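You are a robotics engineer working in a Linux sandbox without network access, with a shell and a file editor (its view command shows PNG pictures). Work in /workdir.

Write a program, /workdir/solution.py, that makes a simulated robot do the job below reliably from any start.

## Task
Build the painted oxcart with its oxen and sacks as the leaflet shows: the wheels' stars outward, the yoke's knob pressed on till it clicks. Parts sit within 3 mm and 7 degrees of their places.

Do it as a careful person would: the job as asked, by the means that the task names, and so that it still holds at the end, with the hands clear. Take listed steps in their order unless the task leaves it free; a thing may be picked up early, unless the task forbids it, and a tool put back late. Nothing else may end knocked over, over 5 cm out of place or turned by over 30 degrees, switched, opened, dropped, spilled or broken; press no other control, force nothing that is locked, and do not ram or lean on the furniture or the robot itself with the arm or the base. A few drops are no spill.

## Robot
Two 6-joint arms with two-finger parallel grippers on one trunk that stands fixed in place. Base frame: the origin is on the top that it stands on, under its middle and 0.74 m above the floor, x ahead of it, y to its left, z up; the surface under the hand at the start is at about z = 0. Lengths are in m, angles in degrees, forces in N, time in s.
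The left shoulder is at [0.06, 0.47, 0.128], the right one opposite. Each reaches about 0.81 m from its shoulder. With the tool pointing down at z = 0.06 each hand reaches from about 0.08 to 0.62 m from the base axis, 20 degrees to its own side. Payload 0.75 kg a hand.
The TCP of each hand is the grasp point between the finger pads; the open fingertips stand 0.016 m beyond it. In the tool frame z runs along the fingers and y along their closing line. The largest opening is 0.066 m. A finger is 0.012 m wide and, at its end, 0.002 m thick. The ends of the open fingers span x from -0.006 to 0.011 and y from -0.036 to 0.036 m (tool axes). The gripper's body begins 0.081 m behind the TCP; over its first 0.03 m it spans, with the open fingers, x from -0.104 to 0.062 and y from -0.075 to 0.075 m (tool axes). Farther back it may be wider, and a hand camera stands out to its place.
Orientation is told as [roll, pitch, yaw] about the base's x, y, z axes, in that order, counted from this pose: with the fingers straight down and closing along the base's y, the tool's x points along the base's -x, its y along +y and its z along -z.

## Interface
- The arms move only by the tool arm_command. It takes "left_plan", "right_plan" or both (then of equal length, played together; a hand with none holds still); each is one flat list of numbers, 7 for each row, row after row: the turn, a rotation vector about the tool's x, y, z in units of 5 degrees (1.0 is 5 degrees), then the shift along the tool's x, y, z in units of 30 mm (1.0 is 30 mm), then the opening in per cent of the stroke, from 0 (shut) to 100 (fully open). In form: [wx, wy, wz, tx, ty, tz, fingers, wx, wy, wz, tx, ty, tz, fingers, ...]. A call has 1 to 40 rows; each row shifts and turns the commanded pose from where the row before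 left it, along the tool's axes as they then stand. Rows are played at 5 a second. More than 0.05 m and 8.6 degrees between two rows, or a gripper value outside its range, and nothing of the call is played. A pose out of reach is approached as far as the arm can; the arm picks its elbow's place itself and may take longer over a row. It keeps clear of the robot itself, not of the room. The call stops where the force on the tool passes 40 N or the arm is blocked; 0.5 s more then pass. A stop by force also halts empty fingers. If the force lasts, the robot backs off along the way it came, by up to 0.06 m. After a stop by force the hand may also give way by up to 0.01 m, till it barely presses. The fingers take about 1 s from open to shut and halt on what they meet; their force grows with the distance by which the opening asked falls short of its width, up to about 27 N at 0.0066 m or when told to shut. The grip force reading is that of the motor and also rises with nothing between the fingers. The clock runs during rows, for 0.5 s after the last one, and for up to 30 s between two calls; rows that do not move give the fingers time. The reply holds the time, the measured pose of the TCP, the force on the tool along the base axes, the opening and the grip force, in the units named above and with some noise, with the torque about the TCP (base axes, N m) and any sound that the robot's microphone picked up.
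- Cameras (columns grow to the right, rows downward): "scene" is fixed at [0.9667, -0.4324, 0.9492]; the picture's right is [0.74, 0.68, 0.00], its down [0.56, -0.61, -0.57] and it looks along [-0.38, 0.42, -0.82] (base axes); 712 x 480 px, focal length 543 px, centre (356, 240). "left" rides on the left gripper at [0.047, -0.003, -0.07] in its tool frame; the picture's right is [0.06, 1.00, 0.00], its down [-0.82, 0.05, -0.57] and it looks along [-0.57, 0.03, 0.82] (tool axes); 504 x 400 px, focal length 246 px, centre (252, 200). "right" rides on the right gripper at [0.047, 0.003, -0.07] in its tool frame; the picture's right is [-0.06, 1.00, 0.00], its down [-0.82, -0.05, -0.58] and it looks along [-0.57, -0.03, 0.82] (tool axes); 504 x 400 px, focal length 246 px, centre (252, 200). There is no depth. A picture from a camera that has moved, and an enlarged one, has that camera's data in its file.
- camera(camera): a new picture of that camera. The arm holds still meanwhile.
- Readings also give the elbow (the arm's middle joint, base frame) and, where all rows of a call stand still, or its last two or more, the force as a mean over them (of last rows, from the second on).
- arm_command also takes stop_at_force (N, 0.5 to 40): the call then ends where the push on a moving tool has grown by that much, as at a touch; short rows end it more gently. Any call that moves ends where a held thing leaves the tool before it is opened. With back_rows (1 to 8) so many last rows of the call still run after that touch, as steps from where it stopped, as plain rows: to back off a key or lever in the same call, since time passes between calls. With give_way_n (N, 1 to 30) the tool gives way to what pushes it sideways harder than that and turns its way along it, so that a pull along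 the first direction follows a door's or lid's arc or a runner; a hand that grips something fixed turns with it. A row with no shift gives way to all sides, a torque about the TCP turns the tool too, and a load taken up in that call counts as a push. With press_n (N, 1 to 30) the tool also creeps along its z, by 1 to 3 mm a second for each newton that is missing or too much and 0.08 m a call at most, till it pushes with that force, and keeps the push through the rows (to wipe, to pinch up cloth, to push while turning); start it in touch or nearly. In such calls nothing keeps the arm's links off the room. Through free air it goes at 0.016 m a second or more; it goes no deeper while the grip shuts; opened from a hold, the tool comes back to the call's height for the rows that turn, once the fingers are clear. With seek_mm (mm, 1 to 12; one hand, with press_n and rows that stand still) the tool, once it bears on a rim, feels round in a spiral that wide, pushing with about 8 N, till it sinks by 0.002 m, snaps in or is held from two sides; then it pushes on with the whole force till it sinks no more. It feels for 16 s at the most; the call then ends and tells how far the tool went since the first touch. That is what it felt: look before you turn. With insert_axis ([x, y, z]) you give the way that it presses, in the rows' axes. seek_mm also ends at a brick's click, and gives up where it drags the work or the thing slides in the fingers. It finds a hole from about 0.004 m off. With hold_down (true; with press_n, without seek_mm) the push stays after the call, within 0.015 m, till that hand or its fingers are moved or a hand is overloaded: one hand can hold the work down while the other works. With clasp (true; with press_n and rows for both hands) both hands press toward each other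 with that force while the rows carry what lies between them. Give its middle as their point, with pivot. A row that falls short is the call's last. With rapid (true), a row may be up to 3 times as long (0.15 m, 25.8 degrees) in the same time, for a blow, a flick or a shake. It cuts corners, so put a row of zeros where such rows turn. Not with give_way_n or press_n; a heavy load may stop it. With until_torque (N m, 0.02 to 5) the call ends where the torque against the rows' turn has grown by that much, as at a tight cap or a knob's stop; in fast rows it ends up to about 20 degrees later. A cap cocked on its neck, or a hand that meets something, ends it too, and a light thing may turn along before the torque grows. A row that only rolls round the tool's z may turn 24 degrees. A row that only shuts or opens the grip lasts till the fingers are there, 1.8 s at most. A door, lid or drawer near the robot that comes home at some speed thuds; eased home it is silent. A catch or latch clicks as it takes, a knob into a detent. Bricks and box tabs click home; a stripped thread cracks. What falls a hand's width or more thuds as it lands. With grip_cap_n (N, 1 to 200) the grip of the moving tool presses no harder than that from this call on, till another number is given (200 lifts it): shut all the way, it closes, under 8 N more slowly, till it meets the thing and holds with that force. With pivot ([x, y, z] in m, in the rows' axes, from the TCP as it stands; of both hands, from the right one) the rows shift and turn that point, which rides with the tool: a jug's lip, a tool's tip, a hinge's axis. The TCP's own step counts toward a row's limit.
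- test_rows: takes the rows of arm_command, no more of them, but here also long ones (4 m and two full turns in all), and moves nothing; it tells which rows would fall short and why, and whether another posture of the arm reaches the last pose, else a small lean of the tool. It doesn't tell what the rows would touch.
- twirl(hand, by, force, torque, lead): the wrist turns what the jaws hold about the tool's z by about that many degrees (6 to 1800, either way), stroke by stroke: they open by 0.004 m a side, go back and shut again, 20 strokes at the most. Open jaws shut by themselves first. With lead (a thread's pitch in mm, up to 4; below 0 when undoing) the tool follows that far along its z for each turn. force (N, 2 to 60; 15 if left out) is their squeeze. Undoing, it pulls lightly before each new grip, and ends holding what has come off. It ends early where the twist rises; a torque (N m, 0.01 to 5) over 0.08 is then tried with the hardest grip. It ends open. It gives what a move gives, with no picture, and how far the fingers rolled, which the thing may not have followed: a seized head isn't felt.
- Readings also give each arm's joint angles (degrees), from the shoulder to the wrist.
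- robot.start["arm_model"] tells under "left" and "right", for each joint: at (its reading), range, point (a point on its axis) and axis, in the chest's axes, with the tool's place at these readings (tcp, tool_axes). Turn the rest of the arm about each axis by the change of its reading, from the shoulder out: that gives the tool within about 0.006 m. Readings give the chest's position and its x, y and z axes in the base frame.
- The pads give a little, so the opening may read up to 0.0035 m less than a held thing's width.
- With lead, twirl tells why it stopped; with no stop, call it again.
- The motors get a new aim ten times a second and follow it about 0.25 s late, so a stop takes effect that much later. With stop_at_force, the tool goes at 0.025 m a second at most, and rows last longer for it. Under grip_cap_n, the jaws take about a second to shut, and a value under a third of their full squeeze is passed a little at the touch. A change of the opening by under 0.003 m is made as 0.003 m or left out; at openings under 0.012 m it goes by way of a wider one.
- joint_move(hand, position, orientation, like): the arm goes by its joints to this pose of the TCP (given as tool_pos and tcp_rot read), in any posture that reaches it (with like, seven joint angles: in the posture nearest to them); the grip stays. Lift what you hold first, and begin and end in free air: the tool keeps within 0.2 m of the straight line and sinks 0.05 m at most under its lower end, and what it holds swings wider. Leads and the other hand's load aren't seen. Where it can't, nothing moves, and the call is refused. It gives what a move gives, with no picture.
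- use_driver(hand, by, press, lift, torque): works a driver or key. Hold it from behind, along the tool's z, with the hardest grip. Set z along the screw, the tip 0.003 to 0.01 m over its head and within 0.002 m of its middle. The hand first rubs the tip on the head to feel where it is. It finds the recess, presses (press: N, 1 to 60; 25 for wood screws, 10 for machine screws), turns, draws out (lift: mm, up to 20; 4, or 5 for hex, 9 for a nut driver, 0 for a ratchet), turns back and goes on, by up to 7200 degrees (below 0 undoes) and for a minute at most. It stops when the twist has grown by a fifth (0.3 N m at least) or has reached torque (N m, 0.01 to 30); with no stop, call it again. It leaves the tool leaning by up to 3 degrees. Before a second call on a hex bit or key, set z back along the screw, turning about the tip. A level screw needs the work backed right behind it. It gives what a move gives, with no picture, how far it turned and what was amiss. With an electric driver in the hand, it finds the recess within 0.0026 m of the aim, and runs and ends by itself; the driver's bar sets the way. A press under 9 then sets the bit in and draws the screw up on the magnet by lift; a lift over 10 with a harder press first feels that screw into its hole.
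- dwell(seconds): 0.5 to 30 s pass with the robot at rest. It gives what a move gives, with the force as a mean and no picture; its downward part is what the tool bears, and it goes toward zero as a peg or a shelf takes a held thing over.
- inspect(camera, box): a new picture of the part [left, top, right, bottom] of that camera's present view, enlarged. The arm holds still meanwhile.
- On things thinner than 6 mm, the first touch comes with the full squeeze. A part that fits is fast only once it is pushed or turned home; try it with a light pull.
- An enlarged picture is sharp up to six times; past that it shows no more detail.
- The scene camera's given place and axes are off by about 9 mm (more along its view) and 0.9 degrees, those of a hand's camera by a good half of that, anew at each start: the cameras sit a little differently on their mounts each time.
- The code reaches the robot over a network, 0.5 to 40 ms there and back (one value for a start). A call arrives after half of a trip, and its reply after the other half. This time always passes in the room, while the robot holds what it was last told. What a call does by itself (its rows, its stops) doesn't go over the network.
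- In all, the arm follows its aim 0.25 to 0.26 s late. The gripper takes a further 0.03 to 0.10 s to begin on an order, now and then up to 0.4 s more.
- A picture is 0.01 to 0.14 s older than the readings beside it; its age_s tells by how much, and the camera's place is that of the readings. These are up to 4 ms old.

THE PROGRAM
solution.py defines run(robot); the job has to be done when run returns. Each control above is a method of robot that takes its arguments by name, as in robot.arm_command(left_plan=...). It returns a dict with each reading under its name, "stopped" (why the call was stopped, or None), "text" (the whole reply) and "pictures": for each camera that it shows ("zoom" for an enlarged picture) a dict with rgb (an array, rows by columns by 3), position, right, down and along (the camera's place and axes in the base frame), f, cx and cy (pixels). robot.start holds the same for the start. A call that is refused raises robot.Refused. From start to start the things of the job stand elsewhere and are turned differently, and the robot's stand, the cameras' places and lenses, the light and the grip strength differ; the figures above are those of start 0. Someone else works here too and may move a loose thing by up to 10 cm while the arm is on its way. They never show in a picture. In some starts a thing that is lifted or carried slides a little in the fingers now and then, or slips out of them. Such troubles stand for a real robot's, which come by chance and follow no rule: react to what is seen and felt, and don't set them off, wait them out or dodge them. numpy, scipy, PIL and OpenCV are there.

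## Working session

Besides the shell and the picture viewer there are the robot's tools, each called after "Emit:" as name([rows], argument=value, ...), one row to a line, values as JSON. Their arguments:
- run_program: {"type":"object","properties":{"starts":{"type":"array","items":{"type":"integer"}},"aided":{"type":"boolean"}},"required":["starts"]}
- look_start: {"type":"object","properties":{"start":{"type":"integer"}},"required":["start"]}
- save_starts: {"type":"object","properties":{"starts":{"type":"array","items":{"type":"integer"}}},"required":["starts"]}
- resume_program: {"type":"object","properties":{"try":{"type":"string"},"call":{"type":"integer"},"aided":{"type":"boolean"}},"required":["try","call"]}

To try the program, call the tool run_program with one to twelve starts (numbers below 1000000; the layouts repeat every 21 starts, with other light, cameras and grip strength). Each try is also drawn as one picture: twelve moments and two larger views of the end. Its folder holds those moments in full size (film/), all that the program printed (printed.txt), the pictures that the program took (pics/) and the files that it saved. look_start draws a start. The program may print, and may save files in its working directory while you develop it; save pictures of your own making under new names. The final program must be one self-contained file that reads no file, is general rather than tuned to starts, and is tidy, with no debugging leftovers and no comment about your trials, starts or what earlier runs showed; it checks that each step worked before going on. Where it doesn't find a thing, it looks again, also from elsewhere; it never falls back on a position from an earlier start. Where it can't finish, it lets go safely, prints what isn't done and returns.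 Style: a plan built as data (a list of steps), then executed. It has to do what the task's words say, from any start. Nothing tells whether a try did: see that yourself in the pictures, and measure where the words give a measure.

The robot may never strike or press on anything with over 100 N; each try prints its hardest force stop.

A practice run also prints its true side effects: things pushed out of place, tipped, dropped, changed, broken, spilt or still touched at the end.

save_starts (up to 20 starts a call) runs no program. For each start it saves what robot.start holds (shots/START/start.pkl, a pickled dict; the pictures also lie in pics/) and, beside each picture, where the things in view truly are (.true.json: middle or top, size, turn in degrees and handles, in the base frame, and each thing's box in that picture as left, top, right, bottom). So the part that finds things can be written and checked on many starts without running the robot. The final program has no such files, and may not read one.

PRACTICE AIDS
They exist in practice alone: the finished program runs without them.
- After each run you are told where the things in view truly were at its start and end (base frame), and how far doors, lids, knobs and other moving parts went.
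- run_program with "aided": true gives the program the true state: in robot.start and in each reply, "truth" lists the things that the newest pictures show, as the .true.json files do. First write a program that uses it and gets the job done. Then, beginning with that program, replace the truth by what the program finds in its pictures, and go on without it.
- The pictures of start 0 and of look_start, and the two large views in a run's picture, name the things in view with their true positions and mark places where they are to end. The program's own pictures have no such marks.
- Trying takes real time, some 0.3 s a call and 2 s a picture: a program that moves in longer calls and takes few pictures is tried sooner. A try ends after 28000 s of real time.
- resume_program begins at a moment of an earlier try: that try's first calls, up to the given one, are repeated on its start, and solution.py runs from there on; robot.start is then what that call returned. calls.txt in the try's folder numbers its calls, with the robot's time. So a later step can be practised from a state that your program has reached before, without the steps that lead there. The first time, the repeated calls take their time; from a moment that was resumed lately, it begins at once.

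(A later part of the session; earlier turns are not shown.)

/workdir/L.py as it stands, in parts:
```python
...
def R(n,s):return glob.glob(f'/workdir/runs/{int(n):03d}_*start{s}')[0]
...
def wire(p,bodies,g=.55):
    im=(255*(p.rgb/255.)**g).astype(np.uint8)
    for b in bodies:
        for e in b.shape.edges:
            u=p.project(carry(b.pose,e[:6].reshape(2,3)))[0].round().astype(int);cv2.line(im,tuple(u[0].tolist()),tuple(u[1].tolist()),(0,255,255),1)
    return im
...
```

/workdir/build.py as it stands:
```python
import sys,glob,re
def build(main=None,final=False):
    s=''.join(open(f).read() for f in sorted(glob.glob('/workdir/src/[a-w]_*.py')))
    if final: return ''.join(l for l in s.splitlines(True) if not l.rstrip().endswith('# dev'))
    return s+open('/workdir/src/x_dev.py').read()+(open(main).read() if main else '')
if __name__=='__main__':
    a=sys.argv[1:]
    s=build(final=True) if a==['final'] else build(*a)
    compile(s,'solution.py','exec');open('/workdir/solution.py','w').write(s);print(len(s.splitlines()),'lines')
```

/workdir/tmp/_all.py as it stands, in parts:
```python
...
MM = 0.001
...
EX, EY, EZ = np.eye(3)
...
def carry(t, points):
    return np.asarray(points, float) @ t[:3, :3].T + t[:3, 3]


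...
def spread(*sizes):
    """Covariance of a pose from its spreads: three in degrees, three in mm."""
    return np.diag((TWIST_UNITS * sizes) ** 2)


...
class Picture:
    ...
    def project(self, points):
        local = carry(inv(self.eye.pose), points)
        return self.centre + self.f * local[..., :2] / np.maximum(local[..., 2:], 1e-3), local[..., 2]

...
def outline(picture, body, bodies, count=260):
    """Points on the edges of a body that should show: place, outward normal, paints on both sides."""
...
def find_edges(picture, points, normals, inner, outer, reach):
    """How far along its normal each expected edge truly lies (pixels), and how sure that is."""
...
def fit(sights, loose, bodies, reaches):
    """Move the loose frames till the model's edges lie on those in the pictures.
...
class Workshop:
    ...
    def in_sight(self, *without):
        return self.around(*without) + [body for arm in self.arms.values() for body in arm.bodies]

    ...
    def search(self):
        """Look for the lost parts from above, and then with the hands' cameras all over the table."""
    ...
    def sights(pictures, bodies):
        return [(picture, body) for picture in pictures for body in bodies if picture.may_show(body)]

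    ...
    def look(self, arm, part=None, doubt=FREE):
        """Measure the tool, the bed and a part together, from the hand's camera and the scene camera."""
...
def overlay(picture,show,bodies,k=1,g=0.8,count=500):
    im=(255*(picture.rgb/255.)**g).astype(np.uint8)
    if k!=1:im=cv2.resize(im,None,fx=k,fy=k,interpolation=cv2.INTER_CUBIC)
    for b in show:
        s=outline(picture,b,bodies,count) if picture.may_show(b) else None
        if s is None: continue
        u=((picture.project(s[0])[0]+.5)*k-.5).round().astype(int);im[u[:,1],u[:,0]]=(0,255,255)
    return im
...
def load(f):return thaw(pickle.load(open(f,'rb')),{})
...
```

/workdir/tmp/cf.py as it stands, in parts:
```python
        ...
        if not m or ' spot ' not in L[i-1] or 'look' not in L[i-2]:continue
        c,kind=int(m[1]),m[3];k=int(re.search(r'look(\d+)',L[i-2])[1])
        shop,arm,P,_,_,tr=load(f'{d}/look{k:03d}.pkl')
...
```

View /workdir/tmp/m1.png

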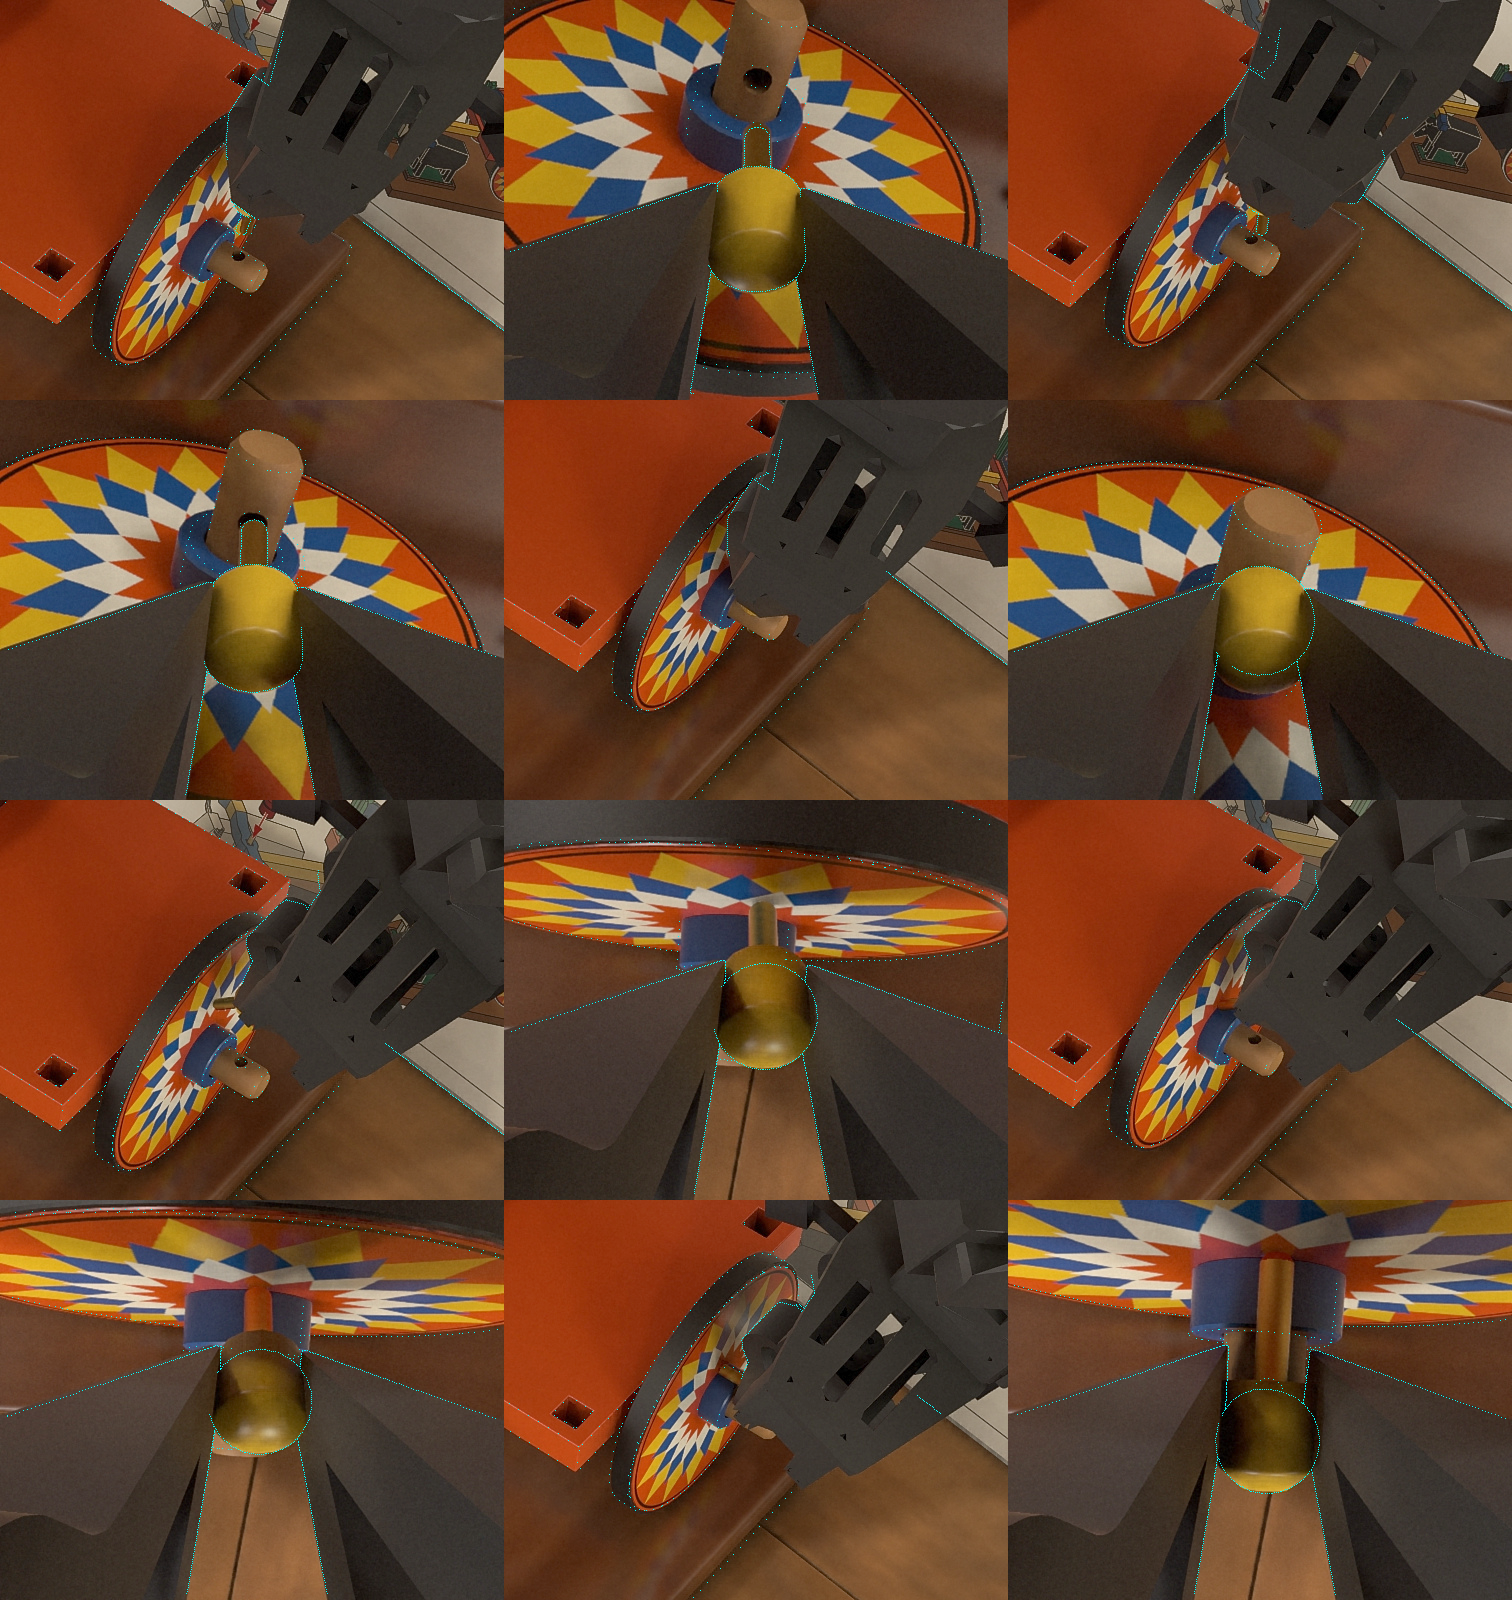

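```bash
cd /workdir && cat src/d_see.py && sed -n 1,60p src/b_shape.py && cat L.py
```

```text
# ---------------------------------------------------------------- pictures

def camera_pose(shot):
    axes = np.stack([shot["right"], shot["down"], shot["along"]], 1)
    return pose(shot["position"], Rotation.from_matrix(axes).as_matrix())


class Picture:
    def __init__(self, shot, eye):
        self.rgb, self.eye, self.f = np.asarray(shot["rgb"]), eye, shot["f"]
        self.centre = np.array([shot["cx"], shot["cy"]]) - 0.5
        self.size = np.array(self.rgb.shape[1::-1])

    def project(self, points):
        local = carry(inv(self.eye.pose), points)
        return self.centre + self.f * local[..., :2] / np.maximum(local[..., 2:], 1e-3), local[..., 2]

    def rays(self, pixels):
        flat = (np.asarray(pixels, float) - self.centre) / self.f
        return np.concatenate([flat, np.ones_like(flat[..., :1])], -1) @ self.eye.pose[:3, :3].T

    def shows(self, pixels, margin=0):
        return ((pixels >= margin) & (pixels <= self.size - 1 - margin)).all(-1)

    def may_show(self, body):
        pixel, depth = self.project(body.middle)
        return depth > 0.01 and self.shows(pixel, -body.shape.radius * self.f / depth)

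    def colours(self, pixels):
        grid = np.ascontiguousarray(pixels, np.float32).reshape(len(pixels), -1, 2)
        got = cv2.remap(self.rgb, grid, None, cv2.INTER_LINEAR, borderMode=cv2.BORDER_REPLICATE)
        return got.reshape(*np.shape(pixels)[:-1], 3).astype(np.float32)

    def cast(self, pixels, bodies):
        """Depth, body number, paint and normal of what the model expects at these pixels."""
        rays = self.rays(pixels)
        depth, which = np.full(len(rays), np.inf), np.full(len(rays), -1)
        paint, normal = np.full(len(rays), "", "U8"), np.zeros((len(rays), 3))
        origin, ways = self.eye.pose[:3, 3], unit(rays)
        for number, body in enumerate(bodies):
            to, r = body.middle - origin, body.pose[:3, :3]
            rows = np.flatnonzero(to @ to - (ways @ to) ** 2 < body.shape.radius ** 2)
            if len(rows) and norm(to) > 0.03:
                d, piece, n = body.shape.cast(carry(inv(body.pose), origin), rays[rows] @ r)
                hit = d < depth[rows]
                rows = rows[hit]
                depth[rows], which[rows], normal[rows] = d[hit], number, n[hit] @ r.T
                paint[rows] = body.shape.paints[piece[hit]]
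        return depth, which, paint, normal


def outline(picture, body, bodies, count=260):
    """Points on the edges of a body that should show: place, outward normal, paints on both sides."""
    e = body.shape.edges
    e = e[np.isin(body.shape.paints[e[:, 12].astype(int)], list(PAINTS))]
    view = carry(inv(body.pose), picture.eye.pose[:3, 3]) - e[:, :3]
    front_a, front_b = (e[:, 6:9] * view).sum(1) > 0, (e[:, 9:12] * view).sum(1) > 0
    e = e[(front_a != front_b) | (front_a & ((e[:, 6:9] * e[:, 9:12]).sum(1) < 0.5))]
    a, b = carry(body.pose, e[:, :3]), carry(body.pose, e[:, 3:6])
    lengths = np.r_[0, np.cumsum(norm(np.cross(b - a, unit(a - picture.eye.pose[:3, 3]))))]
    along = (np.arange(count * 12) + 0.5) / (count * 12) * lengths[-1]
    k = np.searchsorted(lengths, along) - 1
    points = a[k] + (b - a)[k] * ((along - lengths[k]) / np.diff(lengths)[k])[:, None]
    pixels, depth = picture.project(points)
    keep = np.flatnonzero(picture.shows(pixels, 5) & (depth > 0.02))
    if len(keep) < 3:
        return None
    spacing = lengths[-1] / (count * 12) * picture.f / np.median(depth[keep])
    keep = keep[::max(1, len(keep) // count, int(2 / spacing))]
    points, pixels, depth, k = points[keep], pixels[keep], depth[keep], k[keep]
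    tangent = unit(picture.project(points + 1e-4 * unit(b - a)[k])[0] - pixels)
    normals = tangent[:, ::-1] * [1, -1]
    bodies = [body] + [other for other in bodies if other is not body]
    n = len(points)
    sides = picture.cast(np.vstack([pixels - normals * 0.05, pixels + normals * 0.05,
                                    pixels - normals * 2.5, pixels + normals * 2.5]), bodies)
    d, which, paint, facing = (v.reshape(4, n, *v.shape[1:]) for v in sides)
    own = body.shape.paints[e[k, 12].astype(int)]
    mine = (which[:2] == 0) & (paint[:2] == own) & (np.abs(d[:2] - depth) < 0.6 * MM)
    inner, rows = np.where(mine[0], 0, 1), np.arange(n)
    outer = 1 - inner
    normals[inner == 1] *= -1
    flat = ((facing[0] * facing[1]).sum(1) > 0.7) | (own == "finger")
    keep = mine.any(0) & (d[:2].min(0) > depth - 0.6 * MM) & ~(flat & (paint[0] == paint[1]))
    keep &= paint[2 + inner, rows] == own
    return points[keep], normals[keep], own[keep], paint[2 + outer, rows][keep]


def find_edges(picture, points, normals, inner, outer, reach):
    """How far along its normal each expected edge truly lies (pixels), and how sure that is."""
    pixels, depth = picture.project(points)
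    span = float(np.clip(reach * picture.f / np.median(depth), 2.5, 150))
    step = max(1.0, span / 40)
    half = int(span / step) + 4
    t = np.arange(-half, half + 1) * step
    across = normals[:, None, ::-1] * [1, -1]
    spots = pixels[:, None] + t[:, None] * normals[:, None]
    colour = sum(picture.colours(spots + s * across) for s in (-1.2, 0, 1.2)) / 3
    colour = ndimage.gaussian_filter1d(colour, 0.7, axis=1)
    slope = norm(np.gradient(np.log(colour + 25), axis=1))
    score = slope ** 2 / (slope ** 2 + 0.05 ** 2) * (slope / (slope + 0.1)) ** 0.5
    for paint in np.unique(inner):
        rows = inner == paint
        like = likeness(features(colour[rows]), paint)
        behind, ahead = np.roll(like, 2, 1), np.roll(like, -2, 1)
        same = (outer[rows] == paint)[:, None]
        score[rows] *= behind * np.where(same, ahead, 1 - 0.8 * ahead)
    peak = (slope >= np.roll(slope, 1, 1)) & (slope > np.roll(slope, -1, 1))
    score *= peak * np.exp(-0.5 * (t / span) ** 2) * (np.abs(t) <= span)
    best, rows = np.clip(score.argmax(1), 1, len(t) - 2), np.arange(len(points))
    a, b, c = slope[rows, best - 1], slope[rows, best], slope[rows, best + 1]
    fine = np.clip(0.5 * (a - c) / np.minimum(a - 2 * b + c, -1e-6), -0.5, 0.5)
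    return t[best] + fine * step, score[rows, best]


def fit(sights, loose, bodies, reaches):
    """Move the loose frames till the model's edges lie on those in the pictures.

    sights: (picture, body) pairs; loose: frame -> covariance of its pose; reaches: how far to search (mm).
    Returns for each sight how many edges agree and how many should show, and each frame's covariance.
    """
    slot = {frame: slice(6 * i, 6 * i + 6) for i, frame in enumerate(loose)}
    expected = {frame: Frame(frame.local, frame.carrier) for frame in loose}
    for reach in reaches:
        found = {}
        for picture, body in sights:
            seen = outline(picture, body, bodies)
            if seen is not None and len(seen[0]) >= 3:
                offset, sure = find_edges(picture, *seen, reach * MM)
                target = (picture.project(seen[0])[0] * seen[1]).sum(1) + offset
                found[picture, body] = carry(inv(body.pose), seen[0]), seen[1], target, sure
        for softness in (0.8, 0.5, 0.3, 0.2, 0.2):
            h, g = np.zeros((6 * len(slot),) * 2), np.zeros(6 * len(slot))
            votes = {sight: (0, 0) for sight in sights}
            for frame, at in slot.items():
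                h[at, at] = np.linalg.inv(loose[frame])
                g[at] = h[at, at] @ twist_between(frame.pose, expected[frame].pose)
            for (picture, body), (local, normals, target, sure) in found.items():
                points = carry(body.pose, local)
                pixels, depth = picture.project(points)
                miss = target - (pixels * normals).sum(1)
                zoom = picture.f / np.maximum(depth, 0.02)
                pull = np.c_[normals, -((pixels - picture.centre) * normals).sum(1) / picture.f]
                pull = zoom[:, None] * pull @ picture.eye.pose[:3, :3].T
                noise = np.hypot(0.5, 0.15 * MM * zoom)
                weight = sure / (1 + (miss / np.maximum(noise * 1.5, softness * reach * MM * zoom)) ** 2) ** 2
                weight /= noise ** 2 * (1 + len(miss) / 40)
                j = np.zeros((len(miss), len(g)))
                for frames, sign in ((body.chain(), 1), (picture.eye.chain(), -1)):
                    for frame in slot.keys() & frames:
                        j[:, slot[frame]] += sign * np.c_[np.cross(points - frame.pose[:3, 3], pull), pull]
                h += j.T @ (j * weight[:, None])
                g += j.T @ (weight * miss)
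                votes[picture, body] = np.sum((sure > 0.1) & (np.abs(miss) < 3 * noise)), len(miss)
            change = np.linalg.solve(h, g)
            for frame, at in slot.items():
                frame.pose = nudged(frame.pose, change[at])
    covariance = np.linalg.inv(h)
    return Fit(votes, {frame: covariance[at, at] for frame, at in slot.items()})


class Fit(namedtuple("Fit", "votes covariance")):
    def count(self, bodies, eye=None):
        """How many edges of these bodies agree, and how many should show."""
        return sum((np.array(vote) for (picture, body), vote in self.votes.items()
                    if body in bodies and eye in (None, picture.eye)), np.zeros(2))

    def share(self, bodies, eye=None):
        agreeing, expected = self.count(bodies, eye)
        return agreeing / (expected + 5)

    def merit(self, body):
        return self.count([body]) @ [1, -0.45]

    def credit(self, body, eye=None):
        """Like share, but a body that can't be seen counts as agreeing."""
        agreeing, expected = self.count([body], eye)
        return (agreeing + 12) / (expected + 12)


# ---------------------------------------------------------------- shapes (drawn in mm)

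def box(x0, x1, y0, y1, z0, z1):
    return np.array(list(itertools.product((x0, x1), (y0, y1), (z0, z1))), float)


def bevelled(corners, by):
    inward = by * np.sign(corners.mean(0) - corners)
    return np.vstack([corners + inward * (1 - axis) for axis in np.eye(3)])


def post(x, y, half, z0, z1):
    return box(x - half, x + half, y - half, y + half, z0, z1)


def turned(profile, at=(0, 0, 0), axis=2, sides=24):
    """A solid of revolution from (height, radius) pairs."""
    a = np.arange(sides) * 2 * np.pi / sides
    rings = [np.stack([r * np.cos(a), r * np.sin(a), h + 0 * a], 1) for h, r in profile]
    return np.roll(np.vstack(rings), axis + 1, 1) + at


def sawn(outline, half, y=0):
    """A slab across y from an (x, z) outline."""
    return np.array([(x, y + s * half, z) for x, z in outline for s in (-1, 1)], float)


def mirrored(outline):
    return list(outline) + [(-x, z) for x, z in outline]


class Shape:
    """Painted convex pieces, with what is needed to draw them and to keep clear of them."""

    def __init__(self, pieces):
        self.paints = np.array([paint for paint, _ in pieces])
        self.corners, self.faces, self.triangles, edges = [], [], [], []
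        for index, (_, points) in enumerate(pieces):
            points = points * MM
            hull = ConvexHull(points)
            planes, face = np.unique(hull.equations.round(6) + 0.0, axis=0, return_inverse=True)
            self.corners.append(points[hull.vertices])
            self.faces.append(planes)
            self.triangles.extend(points[hull.simplices])
            for i, k in itertools.product(range(len(face)), range(3)):
                j = hull.neighbors[i, k]
                if i < j and planes[face[i], :3] @ planes[face[j], :3] < 0.9999:
                    a, b = points[np.delete(hull.simplices[i], k)]
                    edges.append(np.r_[a, b, planes[face[i], :3], planes[face[j], :3], index])
        self.edges = np.array(edges)
        self.points = np.vstack(self.corners)
        self.lows = np.array([c.min(0) for c in self.corners])
        self.highs = np.array([c.max(0) for c in self.corners])
        self.middle = (self.points.min(0) + self.points.max(0)) / 2
        self.radius = norm(self.points - self.middle).max()
        self.bounds = box(*np.c_[self.points.min(0), self.points.max(0)].ravel())

    @lru_cache(maxsize=None)
import os;os.environ['OMP_NUM_THREADS']=os.environ['OPENBLAS_NUM_THREADS']='1'
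import sys;sys.path.insert(0,'/workdir')
from dev import save,sheet,glob,json,loadpic
from build import build
open('/workdir/tmp/_all.py','w').write(build());exec(compile(build(),'/workdir/tmp/_all.py','exec'))
def R(n,s):return glob.glob(f'/workdir/runs/{int(n):03d}_*start{s}')[0]
def lookpic(run,k,which=(0,1,2,3),h=400):
    shop,arm,P,marks,parts,tr=load(f'{run}/look{int(k):03d}.pkl')
    o=[overlay(P[i],shop.things+arm.fingers,shop.in_sight()) for i in which if i<len(P)]
    return [i[40:440,104:608] if i.shape[0]==480 else i for i in o]
def wire(p,bodies,g=.55):
    im=(255*(p.rgb/255.)**g).astype(np.uint8)
    for b in bodies:
        for e in b.shape.edges:
            u=p.project(carry(b.pose,e[:6].reshape(2,3)))[0].round().astype(int);cv2.line(im,tuple(u[0].tolist()),tuple(u[1].tolist()),(0,255,255),1)
    return im
class Fake:
    def __init__(s,n):s.start=pickle.load(open(f'/workdir/shots/{n}/start.pkl','rb'))
    def camera(s,camera):return s.start
    def inspect(s,camera,box):
        p=dict(s.start['pictures'][camera]);h,w=p['rgb'].shape[:2];k=w/(box[2]-box[0])
        p.update(rgb=cv2.warpAffine(np.asarray(p['rgb']),np.array([[k,0,(.5-box[0])*k-.5],[0,k,(.5-box[1])*k-.5]]),(w,h),flags=cv2.INTER_CUBIC),f=p['f']*k,cx=(p['cx']-box[0])*k,cy=(p['cy']-box[1])*k)
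        q=shrunk(Picture(p,None),1.5/k);p.update(rgb=q.rgb,f=q.f,cx=q.centre[0]+.5,cy=q.centre[1]+.5);return {'pictures':{'zoom':p}}
def picfile(run,call):
    n=[int(l.split()[0]) for l in open(run+'/calls.txt') if l.split()[-1] in('camera','inspect')]
    fs=sorted([f for f in glob.glob(run+'/pics/*.png') if '/000_' not in f],key=lambda f:int(f.split('/')[-1].split('_')[0]))
    assert len(n)==len(fs),(len(n),len(fs));return loadpic(fs[n.index(call)])
```

```bash
cd /workdir && grep -n "PAINTS" -A22 src/b_shape.py | sed -n 1,50p | cut -c1-170; cat >> L.py <<'EOF'
def votes(P,b,bodies,k=2,box=None,g=.6):
    im=cv2.resize((255*(P.rgb/255.)**g).astype(np.uint8),None,fx=k,fy=k,interpolation=cv2.INTER_CUBIC)
    s=outline(P,b,bodies)
    if s is not None and len(s[0])>2:
        off,sure=find_edges(P,*s,1.5*MM);u,d=P.project(s[0]);noise=np.hypot(.5,.15*MM*P.f/d)
        for p,o,su,n in zip(((u+.5)*k-.5).round().astype(int),off,sure,noise):
            cv2.circle(im,tuple(p.tolist()),1,(0,255,0) if su>.1 and abs(o)<3*n else (255,0,255) if su>.1 else (0,0,255),-1)
    if box:
        c=np.clip(P.project(b.middle)[0]*k,box,np.array(im.shape[1::-1])-box).astype(int);im=im[c[1]-box:c[1]+box,c[0]-box:c[0]+box]
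    return im
EOF
cat > tmp/q1.py <<'EOF'
from L import *
run=R(17,1);o=[]
s0,a0,P0,_,p0,_=load(f'{run}/look043.pkl')
o.append(votes(P0[3],p0[0],s0.in_sight(),2,200))
shop,arm,P,marks,parts,tr=load(f'{run}/look044.pkl');b=parts[0]
o.append(votes(P[3],b,shop.in_sight(),2,200))
b.local=p0[0].local
r=fit(shop.sights(P,[b]),{b:spread(6,6,6,5,5,5)},shop.in_sight(),(2.5,1.5));print(r.votes.values())
o.append(votes(P[3],b,shop.in_sight(),2,200))
cv2.imwrite('tmp/m1.png',np.hstack(o)[:,:,::-1])
EOF
./py tmp/q1.py
```

```text
144:PAINTS = {
145-    "red": (7, 18, 0.5, 1, 55, 255), "crimson": (-12, 5, 0.5, 1, 45, 255),
146-    "yellow": (38, 54, 0.68, 1, 55, 255), "brass": (33, 50, 0.6, 1, 30, 255),
147-    "green": (100, 175, 0.3, 1, 12, 160), "blue": (200, 250, 0.25, 1, 15, 220),
148-    "tan": (31, 42, 0.42, 0.7, 55, 220), "wood": (23, 33, 0.45, 0.85, 40, 220),
149-    "plate": (12, 25, 0.3, 0.9, 20, 95), "felt": (40, 170, 0, 0.27, 55, 200),
150-    "white": (20, 90, 0, 0.3, 120, 255), "black": (-180, 180, 0, 0.33, 0, 55),
151-    "finger": (-180, 180, 0, 0.45, 0, 90), "hole": (-180, 180, 0, 1, 0, 80),
152-    "star": (-180, 180, 0, 1, 90, 255), "page": (20, 90, 0, 0.3, 100, 255)}
153-
154-
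155-def features(rgb):
156-    """Hue, chroma and brightness."""
157-    rgb = np.asarray(rgb, np.float32)
158-    hsv = cv2.cvtColor(rgb.reshape(1, -1, 3), cv2.COLOR_RGB2HSV).reshape(rgb.shape)
159-    return np.stack([hsv[..., 0], hsv[..., 1] * hsv[..., 2], hsv[..., 2]], -1)
160-
161-
162-def likeness(feature, paint):
163-    """How well these colours pass for the paint, from 0 to 1."""
164-    hue, chroma, value = np.moveaxis(feature, -1, 0)
165:    h0, h1, s0, s1, v0, v1 = PAINTS[paint]
166-    off_hue = np.maximum(np.abs((hue - (h0 + h1) / 2 + 180) % 360 - 180) - (h1 - h0) / 2, 0)
167-    saturation = chroma / (value + 8)
168-    off = ((off_hue / (1.2 + 130 / (chroma + 1))) ** 2
169-           + ((saturation - np.clip(saturation, s0, s1)) / 0.08) ** 2
170-           + (np.log((value + 8) / (np.clip(value, v0, v1) + 8)) / 0.22) ** 2)
171-    return 1 / (1 + off / 3) ** 2
dict_values([(np.int64(0), 9), (np.int64(21), 25), (np.int64(0), 17), (np.int64(19), 51)])
```

View /workdir/tmp/m1.png

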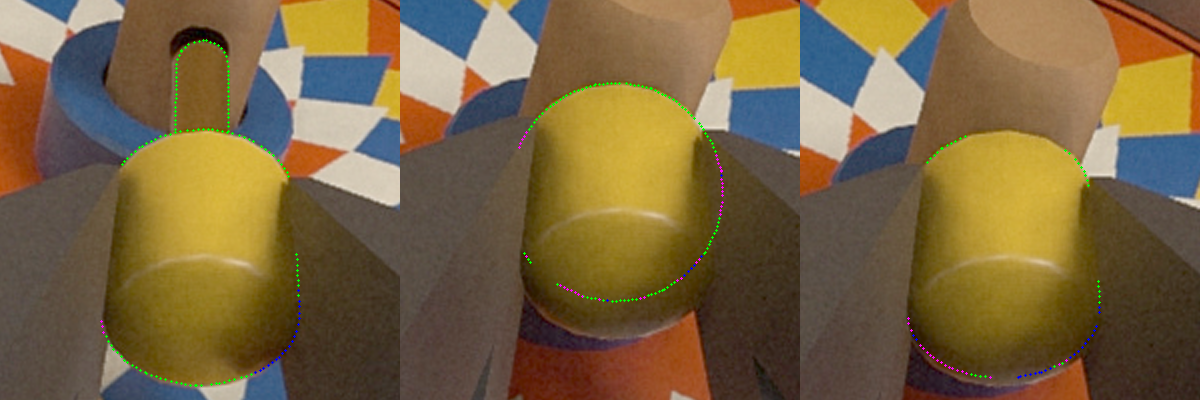

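```bash
cd /workdir && sed -n '/^\[661 /,/^\[738 /p' runs/017_start1/out.txt | grep -v feed | cut -c1-170; cat > tmp/vz.py <<'EOF'
from L import *
run=R(sys.argv[1],sys.argv[2]);o=[]
for k in sys.argv[3:]:
    shop,arm,P,marks,parts,tr=load(f'{run}/look{int(k):03d}.pkl');col=[]
    for p in (P[2],P[3] if len(P)>3 else P[1]):
        im=overlay(p,shop.things+arm.fingers,shop.in_sight(),g=.65)
        c=np.clip(p.project(parts[0].middle)[0],120,p.size-120).astype(int);col.append(im[c[1]-120:c[1]+120,c[0]-100:c[0]+100])
    im=np.vstack(col).copy();cv2.putText(im,k,(3,16),0,.6,(255,255,0),2);o.append(im)
cv2.imwrite('tmp/m1.png',np.hstack(o)[:,:,::-1])
EOF
./py tmp/vz.py 17 1 69 70 71 72 73 74 75
```

```text
[661 629] look68 right dtool [-0.06 -0.04  0.01 -0.17 -0.02 -0.4 ] share 0.62 0.94 linchpin 0.82/0.92
[661 629] in hand [ 0.79 -1.05 -0.14 -0.5  -0.47 -0.87]
[661 629] STEP PUT right linchpin  R 1.2 z [-0.03  0.15 -0.99] x [ 0.13 -0.98 -0.16]
[666 635] look69 right dtool [ 0.13  0.09 -0.04 -0.32  0.97  0.46] share 0.63 0.9 linchpin 0.60/0.53
[672 638] catch up [ 41.  12.  25.  -5.  38. -63.  30. -48.  11. -58.  -9. -60. -19.]
[672 638] look70 right dtool [ 0.04 -0.08 -0.04 -0.03 -0.05 -0.16] share 0.68 0.89 linchpin 0.53/0.14
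[684 648] catch up [ 54.  15.  30.  15.  18. -32.   6. -16.  11. -58. -15. -27.   9.]
[684 648] look71 right dtool [ 0.06  0.1   0.    0.24 -0.09  0.03] share 0.36 0.89 linchpin 0.40/0.00
[684 648] try 1 14.27 [-3.37  2.5  -0.  ] [4.06 8.56 0.22] in hand [ -4.35 -17.9   -0.8   -5.07   1.92   2.55]
[696 659] catch up [ 61.  -4.  16.  26.  16.  20.   5. -45. -16.   1.  10. -29. -24.]
[696 659] look72 right dtool [ 0.02  0.05  0.11 -0.23 -0.17  0.01] share 0.28 0.9 linchpin 0.44/0.42
[696 659] try 2 16.46 [0.06 0.66 0.  ] [5.69 2.38 0.13] in hand [ -6.19 -23.98  -0.65  -6.91   2.19  -0.71]
[705 667] catch up [ 49.  -4.  10.   6.  26.   8.  -4. -48. -30.  -2.  -1.  10.  13.]
[705 667] look73 right dtool [-0.49  0.04 -0.05  0.25 -0.25  1.31] share 0.93 0.92 linchpin 0.47/0.20
[705 667] try 3 22.27 [ 3.54 -0.87  0.  ] [ 3.85 -3.62  0.18] in hand [ -2.46 -28.06  -0.29  -8.46   1.21   0.32]
[714 674] catch up [ 22.  -3.  11.  -1.   0.  14.   4. -43. -21.  10. -34. -26. -44.]
[714 674] look74 right dtool [-0.14  0.02  0.03 -0.4  -0.13  0.46] share 0.96 0.92 linchpin 0.50/0.00
[714 674] try 4 17.76 [ 1.55 -1.29  0.  ] [1.49 0.82 0.19] in hand [ -3.16 -29.55  -0.34 -11.14   1.23   6.06]
[729 688] track bed [0.51 0.77] [-1.12  0.92  4.78]
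[729 688] catch up [  37.   19.   -2.  -21.   12.  -67.   -6. -124.  -31.  -51.    8.  -16.  -39.]
[729 688] look75 right dtool [-0.03  0.08 -0.01 -0.06 -0.01 -0.18] share 0.95 0.91 linchpin 0.67/0.04
[729 688] try 5 4.14 [ 2.24 -6.83 -0.  ] [-0.17  2.48  1.3 ] in hand [ -5.83 -29.46  -0.62 -14.13   1.66  14.26]
[738 696] catch up [ 20. -68. -41. -43. -46. -53. -18. -65. -29. -47. -76.  -6. -39.]
```

View /workdir/tmp/m1.png

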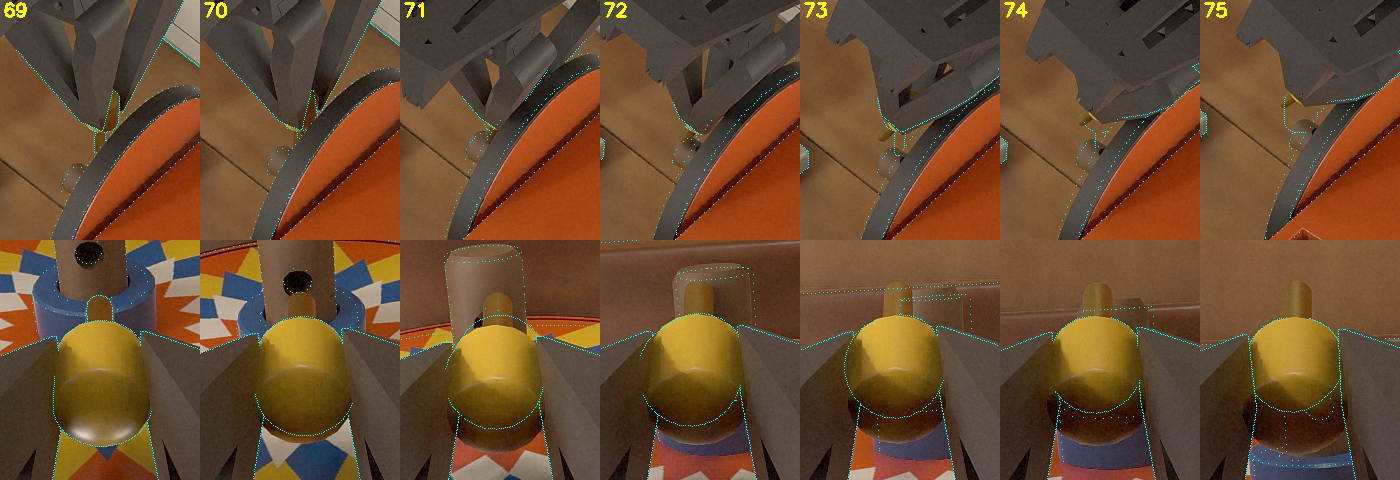

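```bash
cd /workdir && cat src/e_find.py | sed -n 1,152p; cat tmp/acc.py; grep -n "def spread" -A4 src/a_geom.py; grep -n "def twist_between" -A12 src/a_geom.py
```

```text
# ---------------------------------------------------------------- finding things

TABLE = np.array([[0.24, -0.62], [0.78, 0.66]])


def shrunk(picture, scale):
    size = np.maximum((picture.size * min(scale, 1)).round().astype(int), 8)
    scale = size / picture.size
    cx, cy = (picture.centre + 0.5) * scale
    rgb = cv2.resize(picture.rgb, tuple(size.tolist()), interpolation=cv2.INTER_AREA)
    return Picture({"rgb": rgb, "f": picture.f * scale.mean(), "cx": cx, "cy": cy}, picture.eye)


def drawn(picture, bodies, low, high):
    """The paints and depths that the bodies would show in this part of the picture."""
    grid = np.stack(np.meshgrid(np.arange(low[0], high[0]), np.arange(low[1], high[1])), -1)
    depth, _, paint, _ = picture.cast(grid.reshape(-1, 2), bodies)
    return paint.reshape(grid.shape[:2]), depth.reshape(grid.shape[:2])


def claimed(known, paint):
    """Where the things that are already known may account for this paint."""
    return ndimage.binary_dilation(np.isin(known, [paint, "pattern", "star", "page", "finger", "robot"]))


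class Evidence:
    """For each pixel of a shrunk picture, how much it speaks for each paint of a body."""

    def __init__(self, picture, body, others, pixels=24):
        depth = picture.project(body.middle)[1]
        self.body, self.picture = body, shrunk(picture, pixels * depth / (picture.f * body.shape.radius))
        known, known_depth = drawn(self.picture, others, (0, 0), self.picture.size)
        self.hidden = known_depth < depth - body.shape.radius / 2
        feature, self.maps = features(self.picture.rgb), {}
        for paint in set(body.shape.paints) & set(PAINTS) - {"hole"}:
            like = likeness(feature, paint)
            weight = np.log((like + 0.1) / (max(like.mean(), 0.2) + 0.1))
            weight = np.where(claimed(known, paint), np.minimum(weight, 0), weight) * ~self.hidden
            self.maps[paint] = weight.astype(np.float32)

    def best_shift(self, place, span):
        """Slide the body's image by up to span pixels: summed evidence, its mean and the shift."""
        trial = Body(self.body.kind, place)
        corners = self.picture.project(carry(place, trial.shape.points))[0]
        corners = np.clip(corners, -span - 2, self.picture.size + span + 2)
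        low, high = np.floor(corners.min(0)).astype(int), np.ceil(corners.max(0)).astype(int) + 1
        paints = drawn(self.picture, [trial], low, high)[0]
        window = np.float32([[1, 0, span - low[0]], [0, 1, span - low[1]]])
        size = tuple((high - low + 2 * span).tolist())
        total = sum(cv2.matchTemplate(cv2.warpAffine(weight, window, size), np.float32(paints == paint), cv2.TM_CCORR)
                    for paint, weight in self.maps.items())
        _, score, _, at = cv2.minMaxLoc(total)
        free = cv2.warpAffine(np.float32(~self.hidden), window, size)[at[1]:, at[0]:][:len(paints), :paints.shape[1]]
        return score, score / (5 + (np.isin(paints, list(self.maps)) * free).sum()), np.array(at) - span

    def slide(self, place, span):
        """The pose slid level to where its image fits best, and the evidence for it."""
        score, _, shift = self.best_shift(place, span)
        middle, origin = carry(place, self.body.shape.middle), self.picture.eye.pose[:3, 3]
        ray = self.picture.rays(self.picture.project(middle)[0] + shift)
        return score, shifted(place, origin + ray * (middle[2] - origin[2]) / ray[2] - middle)


def floor_height(points, floors):
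    """Height of the table, tray, plate or deck under each point."""
    height = np.zeros(np.shape(points)[:-1])
    for body in floors:
        local = carry(inv(body.pose), points)[..., :2]
        for low, high in zip(body.shape.lows, body.shape.highs):
            if (high - low)[:2].min() > 0.08:
                over = ((local > low[:2]) & (local < high[:2])).all(-1) & (points[..., 2] > high[2])
                height = np.maximum(height, over * high[2])
    return height


def rest_rotations(kind, step):
    """Each way that a kind of thing may lie, at each heading that looks different."""
    for number, down in enumerate(KINDS[kind].rests):
        lying = Rotation.align_vectors([-EZ], [unit(down)])[0].as_matrix()
        fold = KINDS[kind].fold if abs(down[2]) == 1 else 1
        for yaw in np.arange(0, 360 / fold, step) if fold else [0]:
            yield number, rot(EZ * yaw * DEG) @ lying


def resting_on_ray(shape, rotation, origin, ray, floors):
    """The pose of a thing that lies on some floor with its middle on this ray."""
    half = (rotation @ shape.middle)[2] - (shape.points @ rotation[2]).min()
    for level in (DECK_TOP, PLATE_TOP, FELT_TOP, 0):
        middle = origin + ray * (level * MM + half - origin[2]) / ray[2]
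        if floor_height(middle, floors) > (level - 1) * MM:
            break
    return pose(middle - rotation @ shape.middle, rotation)


def commonness(rgb, region):
    """For each pixel, how many pixels of the region have nearly its colour."""
    light = np.log(rgb + 16.0)
    tone = np.stack([light[..., 1] / 0.15, (light[..., 0] - light[..., 1]) / 0.06 + 48,
                     (light[..., 1] - light[..., 2]) / 0.08 + 48], -1).astype(int) @ [10000, 100, 1]
    return np.bincount(tone[region], minlength=tone.max() + 1)[tone]


def likely_spots(picture, body, others, count):
    """Points over the table where patches of the body's telling paint are left unexplained."""
    paint, origin = KINDS[body.kind].paint, picture.eye.pose[:3, 3]
    known = drawn(picture, others, (0, 0), picture.size)[0]
    rays = picture.rays(np.stack(np.meshgrid(*map(np.arange, picture.size)), -1))
    height = min(body.shape.middle[2], 0.04) + FELT_TOP * MM
    depth = (height - origin[2]) / np.minimum(rays[..., 2], -0.05)
    spots = origin + rays * depth[..., None]
    inside = ((spots[..., :2] > TABLE[0]) & (spots[..., :2] < TABLE[1])).all(-1)
    if not inside.any():
        return
    size = min(body.shape.radius, 0.12) * picture.f / np.median(depth[inside])
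    like = likeness(features(picture.rgb), paint) * (inside & ~claimed(known, paint))
    like = like / (1 + commonness(picture.rgb, inside) / size ** 2)
    like = cv2.GaussianBlur(np.float32(like), None, max(size / 4, 1.0))
    for _ in range(count):
        _, peak, _, at = cv2.minMaxLoc(like)
        if peak < 0.04:
            return
        yield spots[at[1], at[0]]
        cv2.circle(like, at, int(size) + 3, 0, -1)


def identify(pictures, body, spot, others, floors):
    """Try each way that the body may lie near a spot; returns how well the best fits the pictures, and its pose."""
    picture, origin = pictures[0], pictures[0].eye.pose[:3, 3]
    trials = [(rest, resting_on_ray(body.shape, rotation, origin, spot - origin, floors))
              for rest, rotation in rest_rotations(body.kind, 12)]
    trial = Body(body.kind, trials[0][1])
    evidence = Evidence(picture, trial, others)
    ranked = sorted(((*evidence.slide(place, 26), rest) for rest, place in trials), key=lambda t: -t[0])
    chosen, results = [], [(0.0, 0.0, None)]
    for score, place, rest in ranked:
        rivals = [other for other, other_rest in chosen if other_rest == rest]
        if score > 0.6 * ranked[0][0] > 0 and len(rivals) < 4 and all(
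                mismatch(body.kind, place, other)[1] > 40 * DEG for other in rivals):
            chosen.append((place, rest))
    reach = np.clip(body.shape.radius / MM / 8, 2, 16)
    for place, _ in chosen[:8]:
        place = evidence.slide(place, 4)[1]
        trial.pose = resting_on_ray(body.shape, place[:3, :3], origin, carry(place, body.shape.middle) - origin, floors)
        lean, sights = 6 if floors else 1, [(each, trial) for each in pictures]
        for scale in (1, 0.7, 0.4):
            agree = fit(sights, {trial: spread(lean, lean, 15, 20, 20, 3)}, others,
                        (reach * scale, reach * scale * 0.6)).share([trial])
        score, mean, _ = evidence.best_shift(trial.pose, 0)
        results.append((score * agree, agree * min(mean, 0.8) / 0.8, trial.pose))
    return max(results, key=lambda t: t[0])[1:]
from L import *
NAMES={'wheel':'oxcart wheel','linchpin':'linchpin','stake':'grooved stake','side':'cart side','gate':'cart gate','sack':'toy coffee sack','white ox':'white ox'}
def err(shop,part,tr):
    """error of the part's middle in the bed frame (mm)"""
    if not tr or part.kind not in NAMES or tr[0]['name']!='oxcart bed':return None
    B=flat_pose(*tr[0]['centre'][:2],0,yaw_of(shop.bed.pose)+wrap(4*(tr[0]['yaw']*DEG-yaw_of(shop.bed.pose)))/4)
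    m=carry(inv(shop.bed.pose),part.middle)
    c=[carry(inv(B),t['centre']) for t in tr if t['name']==NAMES[part.kind]]
    if not c:return None
    return min((m-x for x in c),key=norm)*1000
if __name__=='__main__':
  for d in sorted(glob.glob(f'runs/{int(sys.argv[1]):03d}_*')):
    rows={}
    for f in sorted(glob.glob(d+'/look*.pkl')):
        shop,arm,P,marks,parts,tr=load(f)
        if not parts or arm.held is not parts[0] or len(P)<3 or abs(carry(inv(shop.bed.pose),parts[0].middle)[1])>.12:continue
        e=err(shop,parts[0],tr)
        if e is None:continue
        ray=shop.bed.pose[:3,:3].T@unit(shop.scene.pose[:3,3]-parts[0].middle)
        rows.setdefault((arm.hand,parts[0].kind),[]).append(e@ray)
    print(d,shop.scene.pose[:3,3])
    for h in SIDE:print('  ',h,' | '.join(f"{k[1]} {np.mean(v):.1f}~{np.std(v):.1f}" for k,v in rows.items() if k[0]==h))
96:def spread(*sizes):
97-    """Covariance of a pose from its spreads: three in degrees, three in mm."""
98-    return np.diag((TWIST_UNITS * sizes) ** 2)
99-
100-
71:def twist_between(a, b):
72-    """The twist that nudges pose a to pose b."""
73-    return np.r_[rotvec(b[:3, :3] @ a[:3, :3].T), b[:3, 3] - a[:3, 3]]
74-
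75-
76-def gap_between(a, b):
77-    twist = twist_between(a, b)
78-    return norm(twist[3:]), norm(twist[:3])
79-
80-
81-def yaw_of(t):
82-    return np.arctan2(t[1, 0], t[0, 0])
83-
```

```bash
cd /workdir && cat > tmp/q2.py <<'EOF'
from L import *
import re
o=[]
for run in sorted(glob.glob('runs/017_*')):
    L=open(run+'/out.txt').read().splitlines()
    ks=[int(re.search(r'look(\d+)',l).group(1)) for l in L if re.search(r'look\d+ .*linchpin',l)]
    for k in [ks[1],ks[min(4,len(ks)-1)]]+ks[11:12]:
        shop,arm,P,marks,parts,tr=load(f'{run}/look{k:03d}.pkl');p=P[3]
        im=(255*(p.rgb/255.)**.7).astype(np.uint8)
        c=np.clip(p.project(carry(parts[0].pose,EZ*.018))[0],110,p.size-110).astype(int);im=im[c[1]-110:c[1]+110,c[0]-65:c[0]+65].copy()
        cv2.putText(im,run.split('start')[1]+':%d'%k,(3,16),0,.5,(0,255,255),1);o.append(im)
o=o[:33];o+=[o[0]*0]*(33-len(o))
cv2.imwrite('tmp/m1.png',np.vstack([np.hstack(o[i:i+11]) for i in (0,11,22)])[:,:,::-1])
EOF
./py tmp/q2.py
```

```text
(no output)
```

View /workdir/tmp/m1.png

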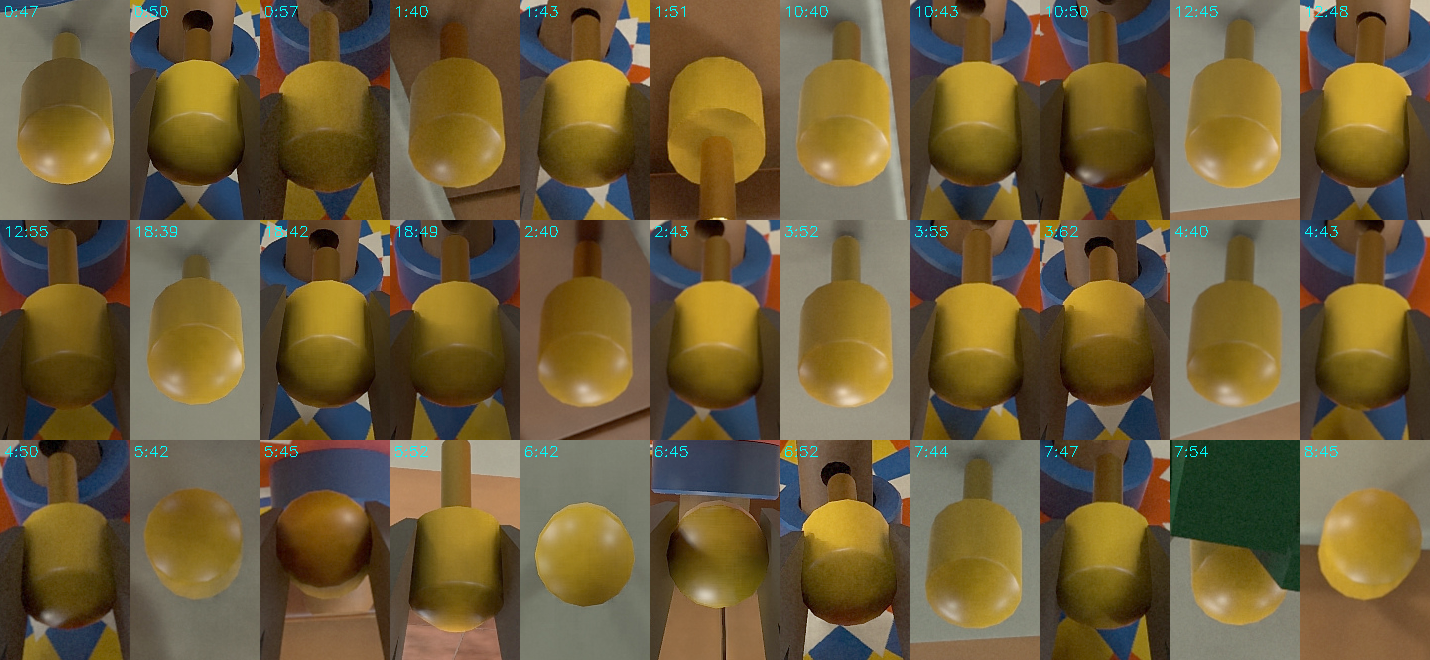

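```bash
cd /workdir && cat > tmp/q3.py <<'EOF'
from L import *
o=[]
for s,k in ((1,44),(1,73),(4,90),(5,45),(4,120),(4,30)):
    shop,arm,P,marks,parts,tr=load(f'{R(17,s)}/look{k:03d}.pkl')
    im=wire(P[0],arm.bodies[:4]);c=np.clip(P[0].project(carry(arm.tool.pose,-.05*EZ))[0],200,P[0].size-200).astype(int)
    o.append(im[c[1]-200:c[1]+200,c[0]-200:c[0]+200])
cv2.imwrite('tmp/m1.png',np.vstack([np.hstack(o[:3]),np.hstack(o[3:])])[:,:,::-1])
EOF
./py tmp/q3.py
```

```text
(no output)
```

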